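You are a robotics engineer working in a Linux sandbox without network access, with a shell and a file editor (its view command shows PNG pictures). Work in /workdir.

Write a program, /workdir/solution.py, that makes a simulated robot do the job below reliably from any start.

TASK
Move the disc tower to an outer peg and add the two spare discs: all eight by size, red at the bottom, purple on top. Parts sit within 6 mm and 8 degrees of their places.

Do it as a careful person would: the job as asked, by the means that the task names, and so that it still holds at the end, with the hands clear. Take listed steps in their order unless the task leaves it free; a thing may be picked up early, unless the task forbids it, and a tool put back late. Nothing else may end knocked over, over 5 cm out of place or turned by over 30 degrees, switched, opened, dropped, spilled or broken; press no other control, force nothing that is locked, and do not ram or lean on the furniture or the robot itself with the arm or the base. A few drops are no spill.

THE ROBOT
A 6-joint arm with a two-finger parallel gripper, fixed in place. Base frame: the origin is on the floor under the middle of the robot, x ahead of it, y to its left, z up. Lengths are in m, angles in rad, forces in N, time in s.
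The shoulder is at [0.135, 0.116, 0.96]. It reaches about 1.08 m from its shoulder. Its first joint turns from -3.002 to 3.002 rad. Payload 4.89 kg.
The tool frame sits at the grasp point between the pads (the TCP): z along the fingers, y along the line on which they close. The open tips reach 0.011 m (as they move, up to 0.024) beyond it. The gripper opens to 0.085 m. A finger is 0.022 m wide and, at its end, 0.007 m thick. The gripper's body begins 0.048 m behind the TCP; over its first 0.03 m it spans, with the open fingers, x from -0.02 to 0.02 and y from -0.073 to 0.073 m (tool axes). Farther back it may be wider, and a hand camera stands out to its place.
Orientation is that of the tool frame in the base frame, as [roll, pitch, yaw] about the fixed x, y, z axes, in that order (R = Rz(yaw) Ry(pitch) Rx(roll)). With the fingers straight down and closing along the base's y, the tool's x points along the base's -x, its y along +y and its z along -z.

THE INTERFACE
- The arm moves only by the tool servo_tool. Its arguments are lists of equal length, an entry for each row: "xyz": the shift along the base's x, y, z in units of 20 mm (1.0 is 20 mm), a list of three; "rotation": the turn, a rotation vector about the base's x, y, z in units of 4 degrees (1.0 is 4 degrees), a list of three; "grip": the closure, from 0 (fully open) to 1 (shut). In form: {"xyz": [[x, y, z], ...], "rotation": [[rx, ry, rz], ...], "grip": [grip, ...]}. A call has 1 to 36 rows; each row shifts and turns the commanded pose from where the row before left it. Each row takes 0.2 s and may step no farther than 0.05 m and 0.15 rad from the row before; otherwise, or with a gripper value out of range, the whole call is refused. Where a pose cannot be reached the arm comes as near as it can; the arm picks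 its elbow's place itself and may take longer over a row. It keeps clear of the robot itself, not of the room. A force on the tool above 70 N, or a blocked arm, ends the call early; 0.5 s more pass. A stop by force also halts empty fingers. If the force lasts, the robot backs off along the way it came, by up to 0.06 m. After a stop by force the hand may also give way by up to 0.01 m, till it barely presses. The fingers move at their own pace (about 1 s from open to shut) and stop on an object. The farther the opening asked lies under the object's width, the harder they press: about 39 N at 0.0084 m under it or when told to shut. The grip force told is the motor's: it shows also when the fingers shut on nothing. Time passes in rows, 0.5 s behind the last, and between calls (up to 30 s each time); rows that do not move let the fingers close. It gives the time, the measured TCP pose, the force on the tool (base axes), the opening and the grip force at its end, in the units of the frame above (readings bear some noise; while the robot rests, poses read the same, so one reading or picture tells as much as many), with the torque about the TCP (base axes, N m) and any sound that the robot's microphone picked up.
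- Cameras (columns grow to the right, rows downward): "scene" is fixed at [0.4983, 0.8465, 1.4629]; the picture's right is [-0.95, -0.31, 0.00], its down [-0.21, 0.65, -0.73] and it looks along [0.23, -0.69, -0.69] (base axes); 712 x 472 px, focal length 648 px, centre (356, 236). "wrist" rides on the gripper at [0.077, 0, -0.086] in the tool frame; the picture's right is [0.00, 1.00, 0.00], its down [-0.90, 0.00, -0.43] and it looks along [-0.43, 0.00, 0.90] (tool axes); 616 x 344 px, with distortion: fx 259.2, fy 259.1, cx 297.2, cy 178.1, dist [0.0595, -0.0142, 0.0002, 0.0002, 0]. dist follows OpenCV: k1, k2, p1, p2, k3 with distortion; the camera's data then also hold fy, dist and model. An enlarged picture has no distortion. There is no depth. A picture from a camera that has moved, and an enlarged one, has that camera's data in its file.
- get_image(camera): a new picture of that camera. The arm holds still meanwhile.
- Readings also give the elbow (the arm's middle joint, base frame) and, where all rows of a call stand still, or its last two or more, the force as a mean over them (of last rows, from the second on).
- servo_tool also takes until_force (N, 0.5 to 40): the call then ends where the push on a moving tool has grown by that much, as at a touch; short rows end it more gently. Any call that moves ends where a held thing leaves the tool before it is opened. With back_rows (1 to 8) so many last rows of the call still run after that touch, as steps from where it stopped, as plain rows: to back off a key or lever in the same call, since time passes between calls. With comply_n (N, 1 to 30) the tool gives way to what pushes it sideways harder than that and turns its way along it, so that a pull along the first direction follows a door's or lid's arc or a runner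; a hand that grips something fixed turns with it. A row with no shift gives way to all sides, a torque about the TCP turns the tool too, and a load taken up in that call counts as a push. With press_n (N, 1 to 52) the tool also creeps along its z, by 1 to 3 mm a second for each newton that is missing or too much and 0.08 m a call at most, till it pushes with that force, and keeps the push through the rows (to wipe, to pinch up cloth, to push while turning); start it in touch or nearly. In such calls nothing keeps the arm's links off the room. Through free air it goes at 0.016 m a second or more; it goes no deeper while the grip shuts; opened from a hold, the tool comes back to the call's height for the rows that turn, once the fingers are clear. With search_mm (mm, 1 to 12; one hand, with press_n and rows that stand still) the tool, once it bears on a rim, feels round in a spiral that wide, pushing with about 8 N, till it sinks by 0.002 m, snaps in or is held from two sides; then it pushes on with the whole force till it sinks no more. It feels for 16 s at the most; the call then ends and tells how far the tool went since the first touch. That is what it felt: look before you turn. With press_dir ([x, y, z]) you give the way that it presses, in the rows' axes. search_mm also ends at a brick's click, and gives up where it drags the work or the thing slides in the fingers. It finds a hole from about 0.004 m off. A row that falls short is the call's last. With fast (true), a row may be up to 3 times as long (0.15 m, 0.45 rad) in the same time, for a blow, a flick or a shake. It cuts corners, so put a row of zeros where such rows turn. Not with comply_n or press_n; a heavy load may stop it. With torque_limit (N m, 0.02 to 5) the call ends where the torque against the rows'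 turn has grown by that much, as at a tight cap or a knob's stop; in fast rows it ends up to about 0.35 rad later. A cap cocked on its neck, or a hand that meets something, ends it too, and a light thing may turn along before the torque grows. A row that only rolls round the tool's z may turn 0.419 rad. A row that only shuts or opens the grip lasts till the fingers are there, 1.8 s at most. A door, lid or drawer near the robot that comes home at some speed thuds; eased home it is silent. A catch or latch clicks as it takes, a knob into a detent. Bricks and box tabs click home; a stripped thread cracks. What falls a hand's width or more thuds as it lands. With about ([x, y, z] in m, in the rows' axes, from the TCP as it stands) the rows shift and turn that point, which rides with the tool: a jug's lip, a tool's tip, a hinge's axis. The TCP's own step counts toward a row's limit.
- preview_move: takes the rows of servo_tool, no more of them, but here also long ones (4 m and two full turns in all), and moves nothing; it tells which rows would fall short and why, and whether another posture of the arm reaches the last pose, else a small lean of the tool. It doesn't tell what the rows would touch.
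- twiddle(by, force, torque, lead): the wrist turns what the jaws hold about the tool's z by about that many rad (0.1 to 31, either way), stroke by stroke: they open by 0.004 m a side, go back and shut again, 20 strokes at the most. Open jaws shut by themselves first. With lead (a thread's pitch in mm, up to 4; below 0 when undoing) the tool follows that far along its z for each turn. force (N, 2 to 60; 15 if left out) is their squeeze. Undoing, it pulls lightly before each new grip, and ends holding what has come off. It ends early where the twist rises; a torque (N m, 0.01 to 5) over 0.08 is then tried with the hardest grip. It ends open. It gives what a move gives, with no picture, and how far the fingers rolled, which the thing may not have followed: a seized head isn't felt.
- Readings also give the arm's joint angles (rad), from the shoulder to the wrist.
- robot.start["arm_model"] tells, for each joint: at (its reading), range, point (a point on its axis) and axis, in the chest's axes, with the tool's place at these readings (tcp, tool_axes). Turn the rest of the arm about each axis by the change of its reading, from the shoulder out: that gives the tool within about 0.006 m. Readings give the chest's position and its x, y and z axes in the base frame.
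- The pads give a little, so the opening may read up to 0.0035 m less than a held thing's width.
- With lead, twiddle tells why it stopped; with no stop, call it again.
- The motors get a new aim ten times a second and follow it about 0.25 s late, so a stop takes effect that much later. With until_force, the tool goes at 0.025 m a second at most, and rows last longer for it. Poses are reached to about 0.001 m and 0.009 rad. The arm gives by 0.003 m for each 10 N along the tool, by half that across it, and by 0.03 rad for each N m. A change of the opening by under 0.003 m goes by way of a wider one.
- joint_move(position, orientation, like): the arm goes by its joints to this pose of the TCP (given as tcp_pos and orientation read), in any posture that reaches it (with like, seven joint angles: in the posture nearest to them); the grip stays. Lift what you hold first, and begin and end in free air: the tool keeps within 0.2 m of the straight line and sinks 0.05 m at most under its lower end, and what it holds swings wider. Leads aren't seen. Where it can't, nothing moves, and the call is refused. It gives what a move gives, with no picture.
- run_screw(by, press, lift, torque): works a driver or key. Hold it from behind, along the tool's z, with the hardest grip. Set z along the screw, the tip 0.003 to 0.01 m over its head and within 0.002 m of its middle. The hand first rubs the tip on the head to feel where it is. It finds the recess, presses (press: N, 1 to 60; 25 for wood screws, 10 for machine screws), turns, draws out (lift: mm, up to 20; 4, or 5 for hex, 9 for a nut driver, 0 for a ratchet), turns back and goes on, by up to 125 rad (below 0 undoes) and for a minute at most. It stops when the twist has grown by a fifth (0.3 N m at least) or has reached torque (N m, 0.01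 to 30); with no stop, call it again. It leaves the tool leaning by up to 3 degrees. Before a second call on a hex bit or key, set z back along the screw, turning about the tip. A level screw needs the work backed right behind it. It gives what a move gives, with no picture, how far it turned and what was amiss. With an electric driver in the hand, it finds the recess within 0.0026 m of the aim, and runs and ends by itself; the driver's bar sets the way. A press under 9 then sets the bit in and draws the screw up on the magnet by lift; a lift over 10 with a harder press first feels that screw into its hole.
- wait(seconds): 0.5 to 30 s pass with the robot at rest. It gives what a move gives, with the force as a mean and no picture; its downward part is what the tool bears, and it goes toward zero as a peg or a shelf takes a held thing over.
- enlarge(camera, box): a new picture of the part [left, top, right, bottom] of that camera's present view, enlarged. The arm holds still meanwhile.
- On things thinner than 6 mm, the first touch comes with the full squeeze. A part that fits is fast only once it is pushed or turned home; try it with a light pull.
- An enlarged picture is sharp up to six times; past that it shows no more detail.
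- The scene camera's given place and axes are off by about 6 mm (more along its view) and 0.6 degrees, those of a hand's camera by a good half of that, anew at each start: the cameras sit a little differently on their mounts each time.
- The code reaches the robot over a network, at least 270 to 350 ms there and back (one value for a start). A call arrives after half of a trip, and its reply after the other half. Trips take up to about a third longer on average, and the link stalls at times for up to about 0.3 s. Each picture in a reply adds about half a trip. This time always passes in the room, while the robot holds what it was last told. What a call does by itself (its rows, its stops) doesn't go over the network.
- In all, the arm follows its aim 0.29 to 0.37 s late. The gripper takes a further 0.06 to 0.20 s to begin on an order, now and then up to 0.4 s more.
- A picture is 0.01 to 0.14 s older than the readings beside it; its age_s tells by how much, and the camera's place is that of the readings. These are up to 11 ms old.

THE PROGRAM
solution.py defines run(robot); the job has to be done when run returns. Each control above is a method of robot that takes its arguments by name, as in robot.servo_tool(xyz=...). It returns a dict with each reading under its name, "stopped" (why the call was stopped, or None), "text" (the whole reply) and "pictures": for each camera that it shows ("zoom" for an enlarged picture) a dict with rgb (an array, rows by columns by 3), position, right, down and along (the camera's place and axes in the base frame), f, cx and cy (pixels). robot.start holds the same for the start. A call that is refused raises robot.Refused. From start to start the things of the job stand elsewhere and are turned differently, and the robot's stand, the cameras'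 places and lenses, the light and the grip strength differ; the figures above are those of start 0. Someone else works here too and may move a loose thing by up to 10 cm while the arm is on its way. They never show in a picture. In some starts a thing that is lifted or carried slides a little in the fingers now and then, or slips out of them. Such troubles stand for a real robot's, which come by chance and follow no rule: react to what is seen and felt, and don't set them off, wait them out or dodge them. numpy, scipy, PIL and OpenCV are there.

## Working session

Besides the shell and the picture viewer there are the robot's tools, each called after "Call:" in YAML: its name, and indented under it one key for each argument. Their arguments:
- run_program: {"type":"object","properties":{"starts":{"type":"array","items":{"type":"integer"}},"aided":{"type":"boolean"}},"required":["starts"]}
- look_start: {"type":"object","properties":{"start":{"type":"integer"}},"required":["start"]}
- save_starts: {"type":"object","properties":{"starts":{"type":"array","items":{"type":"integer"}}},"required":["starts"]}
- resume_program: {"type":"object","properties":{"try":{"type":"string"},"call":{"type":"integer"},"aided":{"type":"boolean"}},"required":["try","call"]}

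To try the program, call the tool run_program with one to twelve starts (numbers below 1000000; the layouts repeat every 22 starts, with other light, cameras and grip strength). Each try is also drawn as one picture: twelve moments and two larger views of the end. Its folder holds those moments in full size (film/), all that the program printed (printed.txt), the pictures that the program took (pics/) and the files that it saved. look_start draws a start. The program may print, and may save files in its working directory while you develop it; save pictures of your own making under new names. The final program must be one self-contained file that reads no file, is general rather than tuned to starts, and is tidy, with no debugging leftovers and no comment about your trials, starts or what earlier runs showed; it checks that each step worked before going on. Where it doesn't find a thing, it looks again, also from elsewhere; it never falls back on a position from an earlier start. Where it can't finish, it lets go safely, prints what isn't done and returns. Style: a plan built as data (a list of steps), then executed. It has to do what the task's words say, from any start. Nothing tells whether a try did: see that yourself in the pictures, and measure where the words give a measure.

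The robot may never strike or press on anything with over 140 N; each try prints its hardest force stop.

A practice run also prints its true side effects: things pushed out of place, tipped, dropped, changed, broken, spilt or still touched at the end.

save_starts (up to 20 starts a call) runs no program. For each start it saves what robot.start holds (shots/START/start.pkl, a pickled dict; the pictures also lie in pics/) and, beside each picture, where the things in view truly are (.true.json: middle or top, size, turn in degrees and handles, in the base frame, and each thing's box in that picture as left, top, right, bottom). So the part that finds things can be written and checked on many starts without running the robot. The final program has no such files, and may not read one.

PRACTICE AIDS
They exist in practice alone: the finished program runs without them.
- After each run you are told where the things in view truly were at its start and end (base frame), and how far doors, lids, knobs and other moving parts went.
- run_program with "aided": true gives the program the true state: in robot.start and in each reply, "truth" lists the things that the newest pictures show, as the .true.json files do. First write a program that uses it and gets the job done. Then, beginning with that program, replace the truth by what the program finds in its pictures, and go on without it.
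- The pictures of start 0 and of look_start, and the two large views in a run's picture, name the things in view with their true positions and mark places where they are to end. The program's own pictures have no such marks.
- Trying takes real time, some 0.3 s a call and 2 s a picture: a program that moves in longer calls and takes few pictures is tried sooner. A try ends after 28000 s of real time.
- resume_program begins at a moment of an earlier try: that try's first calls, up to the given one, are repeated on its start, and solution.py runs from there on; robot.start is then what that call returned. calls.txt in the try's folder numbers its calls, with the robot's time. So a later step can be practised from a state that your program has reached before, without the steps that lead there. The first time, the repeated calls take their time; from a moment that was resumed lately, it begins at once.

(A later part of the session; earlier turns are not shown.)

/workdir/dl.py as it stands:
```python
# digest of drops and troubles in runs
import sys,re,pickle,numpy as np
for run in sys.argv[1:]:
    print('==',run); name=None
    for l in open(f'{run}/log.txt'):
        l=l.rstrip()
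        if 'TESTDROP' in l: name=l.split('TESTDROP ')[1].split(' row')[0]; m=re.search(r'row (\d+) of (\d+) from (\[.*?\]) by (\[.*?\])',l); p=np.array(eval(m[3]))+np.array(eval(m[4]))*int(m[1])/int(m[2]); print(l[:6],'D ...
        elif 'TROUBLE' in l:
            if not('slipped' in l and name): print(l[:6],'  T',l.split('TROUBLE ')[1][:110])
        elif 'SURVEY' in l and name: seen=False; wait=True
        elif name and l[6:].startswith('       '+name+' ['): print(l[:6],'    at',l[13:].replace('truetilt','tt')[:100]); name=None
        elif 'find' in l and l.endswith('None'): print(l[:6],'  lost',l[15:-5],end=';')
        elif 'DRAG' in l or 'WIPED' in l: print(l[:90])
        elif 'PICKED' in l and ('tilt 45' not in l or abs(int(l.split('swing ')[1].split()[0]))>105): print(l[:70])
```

```bash
cd /workdir && ls && wc -l src/*.py && cat dev.py && python dl.py runs/024* | head -150
```

```text
build.sh
dev.py
dl.py
ed.py
h.py
held.pkl
held.py
k2.py
kin.py
m0.png
m1.png
m2.png
m3.png
marks.py
meas.py
mont.py
o2.txt
o_after.txt
o_before.txt
pics
proto1.py
proto2.py
proto3.py
rect.py
rp.py
runs
shots
shots.py
slides.py
sol.py
solution.py
src
src_before_drag
start0
t.png
t1.py
t10.py
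t11.py
t12.py
t13.py
t14.py
t15.py
t16.py
t17.py
t18.py
t19.py
t2.py
t20.py
t21.py
t22.py
t23.py
t24.py
t25.py
t26.py
t27.py
t28.py
t29.py
t3.py
t30.py
t31.py
t32.py
t4.py
t5.py
t6.py
t7.py
t8.py
t9.py
tile.py
    7 src/0_head.py
  182 src/a_model.py
  291 src/b_vision.py
  187 src/c_motion.py
  410 src/d_job.py
 1077 total


# ======== development wrapper: logs and records, changes nothing
import pickle as _pk, time as _tm, traceback as _tb, sys as _sys
_log = None; _rec = []; _state = {'clock': 0, 'truth': {}}
def _say(*a): print(f"{_state['clock']:6.1f}", *a, file=_log, flush=True)
def _pack(o):
    o = dict(o)
    if o.get('pictures'):
        o['pictures'] = {k: {**p, 'rgb': cv2.imencode('.png', p['rgb'])[1]} for k, p in o['pictures'].items()}
    return o
class _Robot:
    def __init__(s, r):
        s.r = r; s.start = r.start; s.Refused = r.Refused
        if set(s.start.get('pictures') or ()) != {'scene', 'wrist'} or 'tcp_pos' not in s.start:
            s.start = dict(r.wait(seconds=0.5)); s.start['pictures'] = {c: r.get_image(camera=c)['pictures'][c] for c in ('scene', 'wrist')}
        _rec.append(('start', {}, _pack(s.start)))
    def __getattr__(s, n):
        def call(**k):
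            if n == 'servo_tool' and _DROPS and _state.get('job') and _state['job'].arm.held and len(k['grip']) > 2 and _state['drops'] < _DROPS and _state['job'].arm.tcp[2] > .95 and 'until_force' not in k and _rng.random() < _RATE and len(_J := [j for j in range(1, len(k['grip']) - 1) if .012 < np.linalg.norm((_state['job'].arm.tcp + np.sum(k['xyz'][:j], 0) * .02 - _state['job'].board.centre)[:2]) < .11]):
                j = int(_rng.choice(_J)); k['grip'] = k['grip'][:j] + [max(k['grip'][0] - 0.25, 0)] * (len(k['grip']) - j); _state['drops'] += 1
                _say('TESTDROP', _state['job'].arm.held, 'row', j, 'of', len(k['grip']), 'from', _mm(_state['job'].arm.tcp), 'by', _mm(np.sum(k['xyz'], 0) * .02))
            o = getattr(s.r, n)(**k); _rec.append((n, k, _pack(o))); _state['clock'] = o.get('clock', _state['clock'])
            if n == 'servo_tool': _state['force'] = o['force']
            if 'truth' in o and o.get('pictures'): _state['truth'] = {t['name']: t for t in o['truth']}
            return o
        return call
def _mm(v): return np.round(np.array(v, float) * 1000, 1).tolist()
def _err(p):
    t = _state['truth'].get('wooden peg board' if p.name == 'board' else p.name + ' disc')
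    return '' if t is None else f" err {_mm((p.centre - t['centre'])[:2 if p.name == 'board' else 3])} truetilt {t['tilt']}"
def _hook(cls, name, after):
    f = getattr(cls, name)
    def g(s, *a, **k):
        try: r = f(s, *a, **k)
        except Trouble as t:
            if not hasattr(t, 'told'): t.told = 1; _say('TROUBLE', name, t, '#', len(_rec) - 1, 'sup', _state.get('sup'))
            raise
        after(s, r, *a, **k); return r
    setattr(cls, name, g)
_support = support
def support(*a, **k):
    r = _support(*a, **k); _state['sup'] = None if r is None else round(float(r), 2); return r
_find = find_disc
def find_disc(name, views, board, others):
    d = _find(name, views, board, others)
    _say('   find', name, None if d is None else (round(float(credit(d, views, board, others)), 2), len(views)))
    return d
_fb = find_board
def find_board(views, mount):
    b = _fb(views, mount); _state['bmark'] = b and [round(float(_support(b, v) or 0), 2) for v in views]; return b
def _survey(s, r):
    _say('SURVEY #', len(_rec) - 1, 'bmark', _state.get('bmark'), 'board', _mm(s.board.centre[:2]), round(float(np.degrees(np.arctan2(*s.board.axes[1::-1, 0]))), 1), _err(s.board), 'mount', _mm(s.arm.mount.place), 'spots', len(s.tabletop.spots), 'tall', len(s.tabletop.tall))
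    for d in s.discs.values(): _say('     ', d.name, _mm(d.centre), round(float(np.degrees(d.lean())), 1), s.board.seat_of(d), _err(d))
_hook(Job, 'survey', _survey)
_hook(Job, 'track_disc', lambda s, r, d, *a, **k: _say('disc', d.name, _mm(r), 'sup', _state['sup'], _err(d), '#', len(_rec) - 1))
_hook(Job, 'track_board', lambda s, r, *a: _say('board', _mm(r), 'sup', _state['sup'], _err(s.board), '#', len(_rec) - 1))
_hook(Job, 'track', lambda s, r, d, v: _say('share', d.name, round(float(paint_share(d, v)), 2)))
_hook(Job, 'track_held', lambda s, r, *a: _say('held', s.arm.held, r is not None, 'off', _mm(s.discs[s.arm.held].centre - s.arm.tcp - s.arm.frame @ s.arm.stance().pinch(s.arm.held)), 'lean', round(float(np.degrees(s.discs[s.arm.held].lean())), 1), 'sup', _state['sup'], _err(s.discs[s.arm.held]), '#', len(_rec) - 1))
_hook(Job, 'parking_place', lambda s, r, n, t: _say('spot', n, _mm(r[0][:2]), 'swing', round(float(np.degrees(r[1].azimuth - bearing(r[0]))))))
_hook(Job, 'pick', lambda s, r, n, *a: _say('PICKED', n, 'tilt', round(float(np.degrees(s.arm.stance().tilt))), 'swing', round(float(np.degrees(s.arm.stance().azimuth - bearing(s.discs[n].centre)))), 'w', _mm(s.arm.opening - 2 * RADIUS[n]), 'cost', round(float(s.best_stance(s.discs[n], *a)[0]), 2)))
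_hook(Job, 'touch_down', lambda s, r, tcp, *a, **k: _say('SET', _mm(s.arm.tcp - tcp)))
_hook(Job, 'dragging_place', lambda s, r, d: _say('DRAG', d.name, _mm(d.centre), r and (_mm(r[0][:2]), np.degrees([r[1].azimuth - bearing(d.centre), r[1].tilt]).round().tolist())))
_hook(Arm, 'wipe', lambda s, r, *a, **k: _say('WIPED', _mm(s.tcp), _state['force'], s.stopped, _rec[-1][2]['text'][:0]))
for _n in ('drag', 'park', 'stack', 'put_on_peg', 'put_on_table', 'lower'): _hook(Job, _n, lambda *a, **k: 0)
_hook(Arm, 'move', lambda s, r, tcp, st, step=.03, touch=None: _say('   move', r, _mm(s.tcp - tcp), 'F', _state['force'], 'w', s.opening, s.squeeze, s.stopped or ''))
_hook(Arm, 'settle', lambda s, r, tcp, tol: _say('   settle', _mm(s.tcp - tcp)))
_DROPS, _RATE = 6, 0.5; _state['drops'] = 0; _rng = np.random.default_rng()
if _DROPS: MOST_TROUBLES = _DROPS + 6
_hook(Job, '__init__', lambda s, *a: _state.update(job=s))
_run = run
_SCENARIO = 0
def _scenario(robot):
    """set up cornered discs for recovery tests"""
    j = Job(robot); j.survey(); arm = j.arm
    T = {t['name']: t for t in robot.get_image(camera='scene')['truth']}
    corner = np.r_[np.array(T['terminal cover']['centre'][:2]) + [.056, -.069], TABLE + RIM]
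    try:
        j.park('small green'); j.park('pink'); j.pick('yellow'); p = corner + [.035, -.06, 0]
        j.put_on_table(p, j.best_stance(Disc('yellow', p))[1])
        j.drag(j.discs['yellow'], corner + [0, -.003, 0], Stance(.1, .29))
    except Trouble as t: j.note(t); j.free_hand()
    try:
        j.pick('red'); p = corner + [-.045, -.085, 0] if _rng.random() < 2 else 0
        j.put_on_table(p, j.best_stance(Disc('red', p), (WORK_TILT,), WIDE_SWINGS)[1])
        j.drag(j.discs['red'], corner + [-.062, -.03, 0], Stance(.3, .25))
    except Trouble as t: j.note(t); j.free_hand()
    arm.rise(); arm.set_opening(.085)
    robot.start = dict(robot.wait(seconds=.5)); robot.start['pictures'] = {c: robot.get_image(camera=c)['pictures'][c] for c in ('scene', 'wrist')}
    _say('SCENARIO DONE')
def run(robot):
    global _log
    _log = open('log.txt', 'w')
    try:
        robot = _Robot(robot)
        if _SCENARIO: _scenario(robot)
        _run(robot)
    finally: _pk.dump(_rec, open('rec.pkl', 'wb')); _say('cpu', _tm.process_time())
== runs/024_start44
 246.0 DROP blue [798 456 961]
 271.7     at blue [852.5, 483.6, 787.7] 0.0 None  err [0.5, -0.4, -0.3] tt 0
 346.7   T pick the blue disc is not in its place between the fingers # 130 sup 0.97
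 407.5 PICKED blue tilt 26 swing 35 w -0.9 cost 1.16
 573.5 DROP yellow [815 430 960]
 596.3     at yellow [722.9, 538.9, 787.7] 0.0 None  err [-0.1, -0.1, -0.3] tt 0
 596.3 DRAG yellow [722.9, 538.9, 787.7] ([491.9, 596.4], [11.0, 14.0])
 635.5   T lower the way down was not free (stopped in row 4: the force on the tool changed by as much as was asked; the 
 657.0 DRAG yellow [722.9, 538.6, 787.7] ([604.0, 484.3], [-85.0, 14.0])
 706.4 WIPED [605.9, 481.1, 819.0] [1.2, 1.9, 2.3] None
 734.9 DROP yellow [666 460 960]
 757.7     at yellow [631.6, 468.5, 787.7] 0.0 None  err [-0.4, 0.5, -0.3] tt 180
 836.1 DROP pink [663 438 961]
 860.4     at pink [619.3, 420.4, 787.7] 0.0 None  err [0.3, 0.4, -0.3] tt 0
 937.3 DROP small green [686 416 961]
 959.7     at small green [704.1, 452.8, 891.8] 0.0 (1, 6)  err [0.1, -0.2, -0.2] tt 0
 999.6 DROP purple [725 314 961]
1024.7   lost purple;1024.7   lost purple;1050.4   lost purple;1059.2   lost purple;1068.3   lost purple;1077.0   lost purple;1086.3   lost purple;== runs/024_start45
  53.4 DROP small green [620 398 961]
  75.7     at small green [390.0, 456.3, 787.7] 0.0 None  err [-1.0, 0.3, -0.3] tt 0
 186.4 DROP large green [681 417 962]
 212.4     at large green [683.2, 422.8, 812.2] 49.7 None  err [0.2, -0.2, 0.2] tt 50
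 212.4 DRAG large green [683.2, 422.8, 812.2] ([600.9, 340.4], [35.0, 45.0])
 253.8 WIPED [596.5, 331.2, 823.8] [-0.5, -0.5, 0.8] None
 256.1   T track_disc the large green disc is not where it was expected # 89 sup 0.0
 276.8 DRAG large green [681.4, 419.1, 811.8] ([608.5, 325.0], [11.0, 45.0])
 318.2 WIPED [601.7, 319.4, 818.3] [0.3, 0.3, -0.9] None
 320.4   T track_disc the large green disc is not where it was expected # 109 sup 0.0
 341.3 DRAG large green [681.0, 417.6, 811.4] ([728.5, 260.9], [3.0, 45.0])
 382.6 WIPED [720.4, 255.7, 811.6] [-0.5, 0.1, 0.2] None
 384.8   T track_disc the large green disc is not where it was expected # 129 sup 0.0
 405.9 DRAG large green [680.8, 418.0, 811.2] ([616.1, 365.2], [51.0, 45.0])
 447.4 WIPED [616.6, 354.7, 819.6] [0.4, 0.7, -0.6] None
 449.6   T track_disc the large green disc is not where it was expected # 149 sup 0.0
 470.9 DRAG large green [680.3, 415.6, 810.5] ([728.5, 269.1], [19.0, 45.0])
 511.8 WIPED [723.2, 261.6, 812.2] [0.3, -0.7, 1.0] None
 514.0   T track_disc the large green disc is not where it was expected # 169 sup 0.0
 535.1 DRAG large green [680.4, 415.5, 810.1] ([728.5, 277.0], [43.0, 45.0])
 575.6 WIPED [725.9, 268.7, 813.0] [-0.7, 0.0, 0.7] None
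 577.9   T track_disc the large green disc is not where it was expected # 189 sup 0.0
 599.2 DRAG large green [680.1, 415.0, 810.3] ([744.4, 284.8], [3.0, 45.0])
 641.2 WIPED [738.7, 280.7, 811.8] [-1.2, 0.5, -0.2] None
 643.4   T track_disc the large green disc is not where it was expected # 209 sup 0.0
 664.8 DRAG large green [680.3, 415.0, 810.2] ([608.7, 324.9], [59.0, 45.0])
 706.2 WIPED [609.2, 316.9, 814.6] [-1.5, 0.4, 0.3] None
 708.4   T track_disc the large green disc is not where it was expected # 229 sup 0.0
 730.0 DRAG large green [679.5, 414.1, 809.8] ([736.4, 309.1], [3.0, 45.0])
 771.1 WIPED [728.9, 304.1, 811.4] [0.1, 0.7, 0.5] None
 773.3   T track_disc the large green disc is not where it was expected # 249 sup 0.0
 794.4 DRAG large green [679.6, 414.0, 809.4] ([608.3, 365.1], [27.0, 29.0])
 835.5 WIPED [605.9, 364.2, 817.6] [0.6, -0.3, 0.0] None
 837.8   T track_disc the large green disc is not where it was expected # 269 sup 0.0
== runs/024_start46
  58.4 DROP small green [714 344 961]
  82.4     at small green [626.8, 609.0, 787.7] 0.0 None  err [-0.2, 0.0, -0.3] tt 0
 240.1 DROP orange [721 370 963]
 266.3     at orange [674.2, 397.7, 787.7] 0.0 None  err [0.2, 0.7, -0.3] tt 180
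 303.9 DROP blue [676 383 960]
 330.8   lost orange; 330.8     at blue [665.2, 383.4, 803.2] 0.7 None  err [-0.8, 0.4, 0.2] tt 0
 416.1   T move the red disc has slipped out of the fingers # 143 sup 0.96
 433.3   lost red; 433.3   lost red; 457.4   lost red; 466.1   lost red; 475.8   lost red; 486.3   lost red; 496.6   lost red; 507.8   lost red;== runs/024_start47
  54.8 DROP small green [668 476 961]
  77.2     at small green [558.7, 537.8, 787.7] 0.0 None  err [-0.3, -0.2, -0.3] tt 180
 147.4 DROP yellow [696 482 961]
 172.6     at yellow [685.7, 449.5, 796.4] 43.0 None  err [-0.3, -0.5, 0.4] tt 40
 206.7 DROP large green [724 501 961]
 233.3     at large green [772.0, 496.7, 796.4] 33.0 None  err [-0.0, 0.7, 0.4] tt 32
 269.2 DROP yellow [741 509 961]
 297.0     at yellow [781.2, 650.5, 787.7] 0.0 None  err [-0.8, 0.5, -0.3] tt 180
 297.0 DRAG large green [772.5, 495.8, 796.2] None
 316.3   T pick the hand can't get at the large green disc # 103 sup 1.0
 334.2 DRAG large green [772.5, 495.7, 796.1] None
 352.9   T pick the hand can't get at the large green disc # 114 sup 1.0
 370.5 DRAG large green [772.4, 495.8, 796.2] None
 388.9   T pick the hand can't get at the large green disc # 125 sup 1.0
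 406.9 DRAG large green [772.7, 495.8, 795.9] None
 426.8   T pick the hand can't get at the large green disc # 136 sup 1.0
 444.5 DRAG large green [772.6, 496.1, 796.2] None
 463.6   T pick the hand can't get at the large green disc # 147 sup 1.0
 481.5 DRAG large green [772.4, 495.4, 796.1] None
 499.5   T pick the hand can't get at the large green disc # 158 sup 1.0
 517.2 DRAG large green [772.1, 495.6, 796.5] None
 535.0   T pick the hand can't get at the large green disc # 169 sup 1.0
 553.2 DRAG large green [772.5, 496.0, 796.3] None
 571.6   T pick the hand can't get at the large green disc # 180 sup 1.0
```

```bash
cd /workdir && cat src/0_head.py src/a_model.py
```

```text
"""Stack all eight discs of a peg game by size on one outer peg.

The fingers are too thick to work between two piles on neighbouring pegs, so the tower is first laid out
on the table, disc by disc, and then all eight are threaded on from the largest up. Every part is found by
fitting its outline to the pictures. After any trouble the robot looks over the table and plans anew.
"""

import itertools
from typing import NamedTuple

import cv2
import numpy as np
from scipy.spatial.transform import Rotation

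# ---------------------------------------------------------------- the game and the hand (m, rad)

UP = np.array([0.0, 0.0, 1.0])
TABLE = 0.78
PLANK = np.array([0.2004, 0.0792, 0.012])
PEG_TOP, PEG_PITCH, PEG_RADIUS = 0.145, 0.0682, 0.0054
THICK = 0.01535
RIM = THICK / 2
DISCS = ["red", "blue", "orange", "large green", "yellow", "pink", "small green", "purple"]
RADIUS = {name: (0.062 - 0.0046 * rank) / 2 for rank, name in enumerate(DISCS)}
# Hue range (degrees), saturation range and least brightness of each surface.
PAINT = {
    "red": (-4, 8, 0.45, 1, 0.2),
    "blue": (192, 220, 0.38, 1, 0.18),
    "orange": (10, 28, 0.5, 1, 0.2),
    "large green": (80, 128, 0.45, 1, 0.12),
    "yellow": (48, 64, 0.48, 1, 0.25),
    "pink": (-20, -2, 0.38, 1, 0.2),
    "small green": (68, 102, 0.35, 0.62, 0.32),
    "purple": (255, 290, 0.32, 1, 0.15),
    "peg": (22, 52, 0.26, 0.58, 0.45),
    "plank": (-180, 180, 0, 0.32, 0.5),
}
FULL_OPENING = 0.0854


def unit(v):
    return v / np.maximum(np.linalg.norm(v, axis=-1, keepdims=True), 1e-9)


def heading(angle):
    return np.stack([np.cos(angle), np.sin(angle), np.zeros_like(angle)], axis=-1)


def turn(vector):
    return Rotation.from_rotvec(vector).as_matrix()


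def circle(count):
    return heading(np.arange(count) * 2 * np.pi / count)


def fingertip(opening):
    """How far the fingertips reach beyond the TCP; they swing on links as they close."""
    return np.sqrt(0.0575 ** 2 - (0.037 - (FULL_OPENING - opening) / 2) ** 2) - 0.033


def finger_boxes(opening):
    """Both fingers as boxes (lowest corner, highest corner) in the tool frame."""
    z, y = fingertip(opening), opening / 2
    one = np.array([[(-0.011, y, z - 0.040), (0.011, y + 0.0075, z)],
                    [(-0.010, y, z - 0.045), (0.010, y + 0.014, z - 0.005)],
                    [(-0.014, y, z - 0.058), (0.014, y + 0.031, z - 0.044)]])
    return np.vstack([one, np.sort(one * [1, -1, 1], axis=1)])


def hand_boxes(opening):
    """Fingers, gripper body, flange and camera as boxes in the tool frame."""
    y = max(opening / 2 + 0.031, 0.068)
    return np.vstack([finger_boxes(opening),
                      [[(-0.020, -y, -0.100), (0.020, y, fingertip(opening) - 0.058)],
                       [(-0.040, -0.040, -0.290), (0.040, 0.040, -0.085)],
                       [(-0.056, -0.019, -0.125), (-0.030, 0.019, -0.083)],
                       [(0.030, -0.008, -0.125), (0.080, 0.008, -0.092)],
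                       [(0.064, -0.016, -0.121), (0.091, 0.016, -0.081)],
                       [(0.080, -0.016, -0.115), (0.098, 0.016, -0.092)]]])


def as_balls(centres, radius):
    return np.c_[centres, np.full(len(centres), radius)]


def higher_than(balls, z):
    return balls[balls[:, 2] + balls[:, 3] > z]


def gaps_from_above(points, balls):
    """Each point's distance from the nearest ball, as seen from above."""
    return np.min(np.linalg.norm(points[:, None, :2] - balls[:, :2], axis=2) - balls[:, 3], axis=1)


class Disc:
    """A flat ring with a rounded rim."""

    def __init__(self, name, centre, axes=np.eye(3)):
        self.name, self.radius = name, RADIUS[name]
        self.centre, self.axes = np.array(centre, float), axes

    def lean(self):
        return np.arccos(min(abs(self.axes[2, 2]), 1.0))

    def half_height(self):
        return RIM + (self.radius - RIM) * np.sin(self.lean())

    def bodies(self):
        """Its volume as balls (x, y, z, radius), by name of body."""
        ring = (self.radius - RIM) * circle(16) @ self.axes.T
        return {self.name: as_balls(self.centre + np.vstack([ring, ring[::2] / 2]), RIM)}

    def outline(self, eye):
        """Points on its silhouette and their outward normals: (body, paint, points, normals)."""
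        axis, bulge = self.axes[:, 2], min(0.0072, 0.43 * self.radius)
        sight = unit(self.centre - eye)
        side = unit(np.cross(sight, axis + 1e-4))
        flat = circle(64) * [max(abs(sight @ axis), 0.05) ** 0.7, 1, 0]
        normals = flat[:, :1] * side + flat[:, 1:2] * np.cross(side, sight)
        points = self.centre
        for _ in range(4):
            ray = unit(points - eye)
            normals = unit(normals - ray * np.sum(normals * ray, axis=-1, keepdims=True))
            upward = np.outer(normals @ axis, axis)
            outward = normals - upward
            rim = bulge ** 2 * outward + RIM ** 2 * upward
            rim /= np.linalg.norm(bulge * outward + RIM * upward, axis=1, keepdims=True)
            points = self.centre + (self.radius - bulge) * unit(outward) + rim
        return [(self.name, self.name, points, normals)]


class Board:
    """The plank with its pegs -1, 0 and 1 and any discs given as its load; its centre is that of its underside."""

    name = "board"

    def __init__(self, centre, axes, load=()):
        self.centre, self.axes = np.array(centre, float), axes
        self.offsets = {disc.name: (disc.centre - self.centre) @ axes for disc in load}

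    def load(self):
        return [Disc(name, self.centre + self.axes @ offset) for name, offset in self.offsets.items()]

    def peg(self, index, height):
        return self.centre + index * PEG_PITCH * self.axes[:, 0] + np.multiply.outer(height, self.axes[:, 2])

    def seat(self, index, level):
        return self.peg(index, PLANK[2] + THICK * (level + 0.5))

    def seat_of(self, disc):
        """(peg, level) if the disc is on a peg, else None."""
        for index in (-1, 0, 1):
            offset = disc.centre - self.seat(index, 0)
            if np.linalg.norm(offset[:2]) < 0.006 and offset[2] > -RIM:
                return index, round(offset[2] / THICK)
        return None

    def bodies(self):
        half = PLANK / 2 - PLANK[2] / 2
        grid = [(x, y, PLANK[2] / 2) for x in np.linspace(-half[0], half[0], 24)
                for y in np.linspace(-half[1], half[1], 9)]
        heights = np.arange(PEG_TOP - PEG_RADIUS, PLANK[2], -0.005)
        return {"plank": as_balls(self.centre + grid @ self.axes.T, PLANK[2] / 2),
                **{index: as_balls(self.peg(index, heights), PEG_RADIUS) for index in (-1, 0, 1)},
                **{disc.name: disc.bodies()[disc.name] for disc in self.load()}}

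    def outline(self, eye):
        pieces = [piece for disc in self.load() for piece in disc.outline(eye)]
        for index in (-1, 0, 1):
            shaft = self.peg(index, np.linspace(PLANK[2] + 0.006, PEG_TOP - 0.009, 20))
            cap = self.peg(index, PEG_TOP - PEG_RADIUS)
            side = unit(np.cross(cap - eye, self.axes[:, 2]))
            arc = circle(16)[1:8]
            over = arc[:, :1] * side + arc[:, 1:2] * unit(np.cross(side, cap - eye))
            normals = np.vstack([[side] * 20, [-side] * 20, over])
            pieces.append((index, "peg", np.vstack([shaft, shaft, [cap] * 7]) + PEG_RADIUS * normals, normals))
        for across, along, count in ((0, 1, 10), (1, 0, 24)):
            for sign in (-1, 1):
                outward = sign * self.axes[:, across]
                middle = self.centre + outward * PLANK[across] / 2
                if outward @ (eye - middle) < 0:
                    middle = middle + PLANK[2] * self.axes[:, 2]
                points = middle + np.outer(np.linspace(-1, 1, count) * (PLANK[along] / 2 - 0.006), self.axes[:, along])
                normal = unit(np.cross(self.axes[:, along], middle - eye))
                pieces.append(("plank", "plank", points, np.tile(normal * np.sign(normal @ outward), (count, 1))))
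        return pieces
```

```bash
cd /workdir && cat src/d_job.py
```

```text
# ---------------------------------------------------------------- the job

# Viewpoints as (swing round the target, tilt of the hand, distance).
ALL_ROUND = [(0.0, 0.0, 0.48), (-0.7, 0.1, 0.3), (-0.55, 0.7, 0.28), (0.55, 0.7, 0.28), (0.7, 0.1, 0.3)]
TWO_SIDES = [(-0.4, 0.0, 0.38), (0.4, 0.0, 0.38)]
SWINGS = np.radians(np.arange(-105, 106, 3))  # of the hand's azimuth from the bearing of its target
WIDE_SWINGS = np.radians(np.arange(-165, 156, 4))
ANY_TILT = (WORK_TILT, 0.6, 0.45, 0.25, 0.1, 0.0, -0.2)
DRAG_TILTS = (0.25, 0.5, WORK_TILT)
AWKWARD, CORNERED = 2.0, 2.5  # costs of a grip above which any stance is tried, and above which dragging is better
HOVER = 0.045 * UP  # from here the camera has a disc on the table well in view
MOST_TROUBLES = 14


class Step(NamedTuple):
    action: str
    disc: str


class Job:
    """What is known of the board and the discs, and the actions that change it."""

    def __init__(self, robot):
        self.robot, self.arm = robot, Arm(robot)
        self.scene_mount = Mount(robot.start["pictures"]["scene"])
        self.board, self.discs, self.tabletop = None, {}, None
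        self.mishaps = []  # where, and with which azimuth of the hand, something went wrong

    # -------- looking

    def others(self, part):
        return [thing for thing in [self.board, *self.discs.values()] if thing is not part]

    def scene_places(self, name):
        """Where the scene camera sees something like this part."""
        view = View(self.robot.get_image(camera="scene")["pictures"]["scene"], self.scene_mount)
        return [part.centre for part in sightings(name, [view])]

    def board_places(self):
        """Where to look for the board: where it last was, where the scene camera has it, then all about."""
        if self.board:
            yield self.board.centre
        yield from self.scene_places("board")[:2]
        for angle in (0.4, 0.0, 0.8, -0.4, -0.8):
            view = self.arm.look_at(at_height(ARM_ROOT + 0.75 * heading(angle), TABLE), *ALL_ROUND[0])
            yield from [board.centre for board in sightings("board", [view])[:1]]

    def disc_places(self, name):
        """Where to look for a disc that the views of the board don't show."""
        yield from [place for place in self.scene_places(name) if np.linalg.norm(place - self.board.centre) < 0.6]
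        for swing in (2.1, -1.6, 0.8, -0.5, np.pi):
            yield self.board.centre + 0.25 * heading(bearing(self.board.centre) + swing)

    def look_round_board(self):
        """Look at the board from all round, which also shows how the camera sits on the hand."""
        for place in self.board_places():
            for _ in range(3):
                views = [self.arm.look_at(at_height(place, TABLE + 0.06), *viewpoint) for viewpoint in ALL_ROUND]
                board = find_board(views, self.arm.mount)
                if board is None:
                    break
                if np.linalg.norm(board.centre - place) < 0.03:
                    self.board = board
                    return views
                place = board.centre
        raise Trouble("the board was not found")

    def locate(self, name, views):
        """Enter a disc among those known, if the views show it."""
        if disc := find_disc(name, views, self.board, self.others(None)):
            self.discs[name] = self.levelled(disc)
        return disc is not None

    def survey(self):
        """Find the board and every disc anew."""
        views = self.look_round_board()
        self.discs = {}
        missing = [name for name in reversed(DISCS) if not self.locate(name, views)]
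        for name in missing:
            places = self.disc_places(name)
            while not self.locate(name, views) and (place := next(places, None)) is not None:
                views += [self.arm.look_at(at_height(place, TABLE), *viewpoint) for viewpoint in TWO_SIDES]
        lying = [disc for disc in self.discs.values() if self.on_table(disc)]
        raised = [disc for disc in self.discs.values() if disc not in lying]
        fit([self.board, *lying], views, raised, reach=3, mount=self.arm.mount)
        self.tabletop = Tabletop(views, self.board, self.discs.values())

    def levelled(self, disc):
        """The disc set exactly level, if it is nearly so at a height where it can lie."""
        heights = [TABLE + RIM] + [self.board.seat(0, level)[2] for level in range(len(DISCS))]
        nearest = min(heights, key=lambda z: abs(z - disc.centre[2]))
        if abs(nearest - disc.centre[2]) < 0.002 and disc.lean() * (disc.radius - RIM) < 0.0015:
            return Disc(disc.name, at_height(disc.centre, nearest))
        return disc

    @staticmethod
    def on_table(disc):
        return abs(disc.centre[2] - TABLE - RIM) < 0.0005 and disc.lean() < 0.01

    def track_disc(self, disc, view, reach=12):
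        """Refit a disc that should be close by; how far it has moved."""
        before, others = disc.centre, self.others(disc)
        fit([disc], [view], others, FLAT if disc.lean() < 0.01 else FREE, reach)
        if (support(disc, view, others, slack=1.5) or 0) < 0.5:
            raise Trouble(f"the {disc.name} disc is not where it was expected")
        return np.linalg.norm(disc.centre - before)

    def track_board(self, view):
        """Refit the board, and with it the discs on its pegs; how far its outer pegs have moved."""
        before = self.board
        load = [disc for disc in self.discs.values() if disc.name != self.arm.held and before.seat_of(disc)]
        board, others = Board(before.centre, before.axes, load), [d for d in self.discs.values() if d not in load]
        fit([board], [view], others, reach=12)
        if (support(board, view, others, slack=2, least=0.08) or 0) < 0.45:
            raise Trouble("the board is not where it was expected")
        for disc, moved in zip(load, board.load()):
            disc.centre = moved.centre
        self.board = Board(board.centre, board.axes)
        return max(np.linalg.norm(board.peg(index, 0) - before.peg(index, 0)) for index in (-1, 1))

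    def track(self, disc, view):
        """Refit a disc, by way of the board if it is on a peg; how far it has moved."""
        if not self.board.seat_of(disc):
            return self.track_disc(disc, view)
        before = disc.centre
        self.track_board(view)
        return np.linalg.norm(disc.centre - before)

    def check_between_fingers(self, disc):
        view = self.arm.look()
        if self.track(disc, view) > 0.004 or paint_share(disc, view) < 0.3:
            raise Trouble(f"the {disc.name} disc is not in its place between the fingers")

    def track_held(self, view):
        """Measure how the held disc sits in the fingers."""
        arm, name = self.arm, self.arm.held
        disc = self.discs[name] = Disc(name, arm.tcp + arm.frame @ arm.stance().pinch(name))
        fit([disc], [view], freedom=FREE, reach=16, in_hand=True)
        outline = view.pixels(disc.outline(view.eye)[0][2])
        zoom = arm.look([int(edge) for edge in (*outline.min(axis=0) - 20, *outline.max(axis=0) + 20)])
        scale = zoom.picture["f"] / view.picture["f"]
        fit([disc], [zoom], freedom=FREE, reach=3 * scale, in_hand=True)
        if (support(disc, zoom, slack=0.7 * scale, in_hand=True) or 0) < 0.4:
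            return None
        return disc

    # -------- choosing

    def target_peg(self):
        """The outer peg that the largest disc is on, or else the one nearer to the robot."""
        for index in (-1, 1):
            if DISCS[0] in self.discs and self.board.seat_of(self.discs[DISCS[0]]) == (index, 0):
                return index
        return min((-1, 1), key=lambda index: np.linalg.norm(self.board.peg(index, 0) - ARM_ROOT))

    def obstacles(self, name, extra=()):
        parts = [*self.others(self.discs.get(name)), *extra]
        return np.vstack([balls for part in parts for balls in part.bodies().values()])

    def pose_cost(self, tcp, stance, opening, balls):
        """How awkward a pose of the hand is; infinite if it is out of reach or collides."""
        frame = stance.frame()
        spare = min(spare_reach(tcp, frame), spare_reach(at_height(tcp, CRUISE), frame))
        if spare < 0.006 or (gap := clearance(tcp, frame, opening, balls)) < 0.002:
            return np.inf
        tall_gap = clearance(tcp, frame, opening, self.tabletop.tall)
        failed = sum(np.exp(-np.sum(((tcp - place)[:2] / 0.04) ** 2))
                     * (0.5 + np.exp(-((stance.azimuth - azimuth) / 0.4) ** 2)) for place, azimuth in self.mishaps)
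        return (0.25 * (stance.azimuth - bearing(tcp)) ** 2 + 150 * max(0.012 - gap, 0) + 10 * max(0.03 - spare, 0)
                + 30 * max(0.04 - tall_gap, 0) + 100 * max(0.005 - tall_gap, 0) + failed)

    def grip_cost(self, name, centre, stance, balls):
        """How awkward it is to have the open fingers round a disc at a place."""
        return self.pose_cost(stance.tcp_for(name, centre), stance, 2 * RADIUS[name] + FINGER_PLAY,
                              higher_than(balls, centre[2] - RIM + 0.002))

    def best_stance(self, disc, tilts=(WORK_TILT,), swings=SWINGS):
        """(cost, stance) for gripping a disc; on a leaning one the fingers close along its level diameter."""
        balls, rated = self.obstacles(disc.name), []
        for stance in (Stance(bearing(disc.centre) + swing, tilt) for tilt in tilts for swing in swings):
            uneven = abs(stance.frame()[:, 1] @ disc.axes[:, 2])
            cost = self.grip_cost(disc.name, disc.centre, stance, balls)
            rated.append((cost + 8 * uneven + abs(stance.tilt - WORK_TILT), stance))
        return min(rated)

    def free_spots(self, name, near):
        """Bare spots for a disc as (price, spot), cheapest first: those near a place and with room to spare."""
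        spots, room = self.tabletop.spots, self.tabletop.room - RADIUS[name]
        apart = gaps_from_above(spots, self.obstacles(name)) - RADIUS[name]
        price = (5 * np.linalg.norm(spots - near, axis=1) + 30 * np.maximum(0.03 - room, 0)
                 + 30 * np.maximum(0.025 - apart, 0))
        return [(price[slot], spots[slot]) for slot in np.argsort(price) if room[slot] > 0.006 and apart[slot] > 0.012]

    def parking_place(self, name, tilt):
        """A bare spot near the board, and a stance that will serve there both now and later."""
        rank, peg = DISCS.index(name), self.target_peg()
        pile = [Disc(below, self.board.seat(peg, level)) for level, below in enumerate(DISCS[:rank])]
        balls = self.obstacles(name, pile)
        waiting = [(disc, self.best_stance(disc, swings=SWINGS[::5])) for disc in self.discs.values()
                   if self.on_table(disc) and DISCS.index(disc.name) < rank]
        best = np.inf, None, None
        for price, spot in self.free_spots(name, self.board.centre):
            if price > best[0]:
                break
            parked = Disc(name, spot).bodies()[name]
            blocks = sum(self.grip_cost(disc.name, disc.centre, stance, parked) > cost + 0.1
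                         for disc, (cost, stance) in waiting)
            for stance in (Stance(bearing(spot) + swing, tilt) for swing in SWINGS[10:-10:5]):
                cost = price + blocks + self.grip_cost(name, spot, stance, balls)
                if cost < best[0]:
                    best = cost, spot, stance
        if best[1] is None:
            raise Trouble(f"there is no room to put the {name} disc down")
        return best[1:]

    def dragging_place(self, disc):
        """A bare spot that a disc can slide straight to and a stance to drag it there in, or None."""
        balls = self.obstacles(disc.name)
        beside = higher_than(balls, disc.centre[2] - disc.half_height() + 0.002)
        above = higher_than(balls, disc.centre[2] + RIM - 0.002)

        def drag_cost(centre, stance):
            return self.pose_cost(stance.tcp_atop(centre), stance, 0, above) + stance.tilt

        stances = [Stance(bearing(disc.centre) + swing, tilt) for tilt in DRAG_TILTS for swing in WIDE_SWINGS[::2]]
        rated = sorted((drag_cost(disc.centre, stance), stance) for stance in stances)
        best = np.inf, None, None
        for price, spot in self.free_spots(disc.name, disc.centre)[:600:3]:
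            way = np.linspace(disc.centre, at_height(spot, disc.centre[2]), 8)
            gaps = gaps_from_above(way, beside) - disc.radius
            if price + rated[0][0] >= best[0] or gaps.min() < min(gaps[0], 0.003) - 0.001:
                continue
            price += self.best_stance(Disc(disc.name, spot), swings=SWINGS[::5])[0]
            for start_cost, stance in rated:
                if price + start_cost >= best[0]:
                    break
                if (cost := price + max(drag_cost(point, stance) for point in way)) < best[0]:
                    best = cost, spot, stance
        return best[1:] if best[0] < np.inf else None

    # -------- handling

    def lower(self, tcp, stance, step=0.01, touch=4):
        """Go down through what should be free air, stopping at any touch."""
        if not self.arm.move(tcp, stance, step, touch):
            raise Trouble(f"the way down was not free ({self.arm.stopped or 'out of reach'})")

    def pick(self, name, *choices):
        """Grip a disc, in the best stance among the choices, and lift it clear of the pegs."""
        arm, disc = self.arm, self.discs[name]
        arm.open_for(name)
        for _ in range(3):
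            cost, stance = self.best_stance(disc, *choices)
            if cost == np.inf:
                raise Trouble(f"the hand can't get at the {name} disc")
            arm.travel(stance.tcp_for(name, disc.centre), stance)
            if not self.board.seat_of(disc):
                self.lower(stance.tcp_for(name, disc.centre + HOVER), stance)
            if self.track(disc, arm.look()) < 0.003:
                break
        grip_at = stance.tcp_for(name, disc.centre)
        self.lower(grip_at, stance)
        self.check_between_fingers(disc)
        arm.settle(grip_at, [0.0012, 0.0012, 0.0007])
        arm.grip(name)
        arm.rise()

    def touch_down(self, tcp, stance, early):
        """Go down to a touch, which is expected at this place or by so much earlier."""
        self.lower(tcp + (early + 0.001) * UP, stance)
        if self.arm.move(tcp - 0.006 * UP, stance, step=0.0007, touch=2.5):
            raise Trouble("the hand felt no touch where there should have been one")

    def put_on_table(self, spot, stance):
        arm, name = self.arm, self.arm.held
        arm.travel(stance.tcp_for(name, spot), stance)
        self.touch_down(stance.tcp_for(name, spot), stance, early=self.discs[name].half_height() - RIM + 0.005)
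        arm.open_for(name)
        disc = self.discs[name] = Disc(name, spot)
        arm.move(stance.tcp_for(name, spot + HOVER), stance, step=0.015)
        self.track_disc(disc, arm.look(), reach=20)

    def drag(self, disc, spot, stance):
        """Slide a disc to a spot under the shut fingertips."""
        arm = self.arm
        arm.travel(stance.tcp_atop(disc.centre), stance)
        arm.set_opening(0)
        self.lower(stance.tcp_atop(disc.centre + HOVER), stance)
        if self.track_disc(disc, arm.look()) > 0.006:
            raise Trouble(f"the {disc.name} disc has moved")
        atop, early = stance.tcp_atop(disc.centre), disc.half_height() - RIM + 0.004
        self.touch_down(atop, stance, early)
        if arm.tcp[2] > atop[2] + early:
            raise Trouble(f"something lies over the {disc.name} disc")
        arm.wipe(at_height(spot - disc.centre, 0), force=3)
        disc = self.discs[disc.name] = Disc(disc.name, spot)
        arm.move(arm.aim + HOVER, stance, step=0.015)
        self.track_disc(disc, arm.look(), reach=20)
        arm.rise()

    def put_on_peg(self, peg, level):
        """Thread the held disc on a peg; False, with the disc still held, if it sits too badly for that."""
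        arm, name = self.arm, self.arm.held
        for _ in range(4):
            cost, stance = self.best_stance(Disc(name, self.board.seat(peg, level)))
            if cost == np.inf:
                raise Trouble("the hand can't get at the peg")
            arm.travel(stance.tcp_for(name, self.board.peg(peg, PEG_TOP)), stance)
            view = arm.look()
            disc = self.track_held(view)
            if self.track_board(view) > 0.004:
                continue
            if disc is None or disc.lean() > 0.2:
                return False
            grip = disc.centre - arm.tcp
            if np.linalg.norm(grip - stance.frame() @ stance.pinch(name)) > 0.006:
                return False
            over = self.board.peg(peg, PEG_TOP + RIM + 0.005) - grip
            self.lower(over, stance)
            arm.settle(over, [0.0008, 0.0008, 0.002])
            if arm.move(over - 0.022 * UP, stance, step=0.002, touch=3):
                self.touch_down(self.board.seat(peg, level) - grip, stance, early=0.004)
                arm.open_for(name)
                self.discs[name] = Disc(name, self.board.seat(peg, level))
                self.check_between_fingers(self.discs[name])
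                return True
        return False

    # -------- the steps of the plan

    def park(self, name):
        """Bring a disc to a bare spot: carry it, or drag it if the fingers have too little room round it."""
        disc = self.discs[name]
        choices = () if self.best_stance(disc)[0] < AWKWARD else (ANY_TILT, WIDE_SWINGS)
        cornered = not self.board.seat_of(disc) and self.best_stance(disc, *choices)[0] > CORNERED
        if cornered and (place := self.dragging_place(disc)):
            self.drag(disc, *place)
        else:
            self.pick(name, *choices)
            self.put_on_table(*self.parking_place(name, self.arm.stance().tilt))

    def stack(self, name):
        if self.best_stance(self.discs[name])[0] > AWKWARD:
            self.park(name)
        for _ in range(3):
            self.pick(name)
            if self.put_on_peg(self.target_peg(), DISCS.index(name)):
                return
            self.put_on_table(*self.parking_place(name, WORK_TILT))
        raise Trouble(f"the {name} disc would not go on the peg")

    def unstacked(self):
        """The discs from the first that is not in its final place upward."""
        peg = self.target_peg()
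        for level, name in enumerate(DISCS):
            disc = self.discs.get(name)
            if disc is None or self.board.seat_of(disc) != (peg, level) or disc.lean() > 0.14:
                return DISCS[level:]
        return []

    def plan(self):
        """The steps that remain: clear the pegs from the top down, then stack as far as discs were found."""
        remaining = self.unstacked()
        astray = [self.discs[name] for name in remaining if name in self.discs and not self.on_table(self.discs[name])]
        # A loose disc goes before those on pegs that it may keep the fingers from.
        astray.sort(key=lambda disc: -disc.centre[2] - (0 if self.board.seat_of(disc) else disc.half_height() + 0.004))
        return ([Step("park", disc.name) for disc in astray]
                + [Step("stack", name) for name in itertools.takewhile(self.discs.__contains__, remaining)])

    def note(self, trouble):
        print(f"Trouble: {trouble}.")
        self.mishaps.append((self.arm.aim, self.arm.stance().azimuth))

    def free_hand(self):
        """Put down whatever is still held, if need be just where the hand is, and rise."""
        arm = self.arm
        for attempt in range(5):
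            try:
                if arm.held and attempt < 3:
                    self.put_on_table(*self.parking_place(arm.held, arm.stance().tilt))
                elif arm.held:
                    arm.move(at_height(arm.aim, TABLE), arm.stance(), step=0.003, touch=3)
                    arm.open_for(arm.held)
                arm.rise()
                return
            except (Trouble, self.robot.Refused) as trouble:
                self.note(trouble)


def run(robot):
    job = Job(robot)
    actions = {"park": job.park, "stack": job.stack}
    for _ in range(MOST_TROUBLES):
        try:
            job.survey()
            plan = job.plan()
            if not plan:
                break
            for step in plan:
                actions[step.action](step.disc)
        except (Trouble, robot.Refused) as trouble:
            job.note(trouble)
            job.free_hand()
    job.free_hand()
    remaining = job.unstacked() if job.board else DISCS
    if remaining:
        missing = [name for name in DISCS if name not in job.discs]
        print(f"Not done. Not stacked: {', '.join(remaining)}. Not found: {', '.join(missing) or 'none'}.")
    else:
        print("Done: all eight discs are on an outer peg, by size.")
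```

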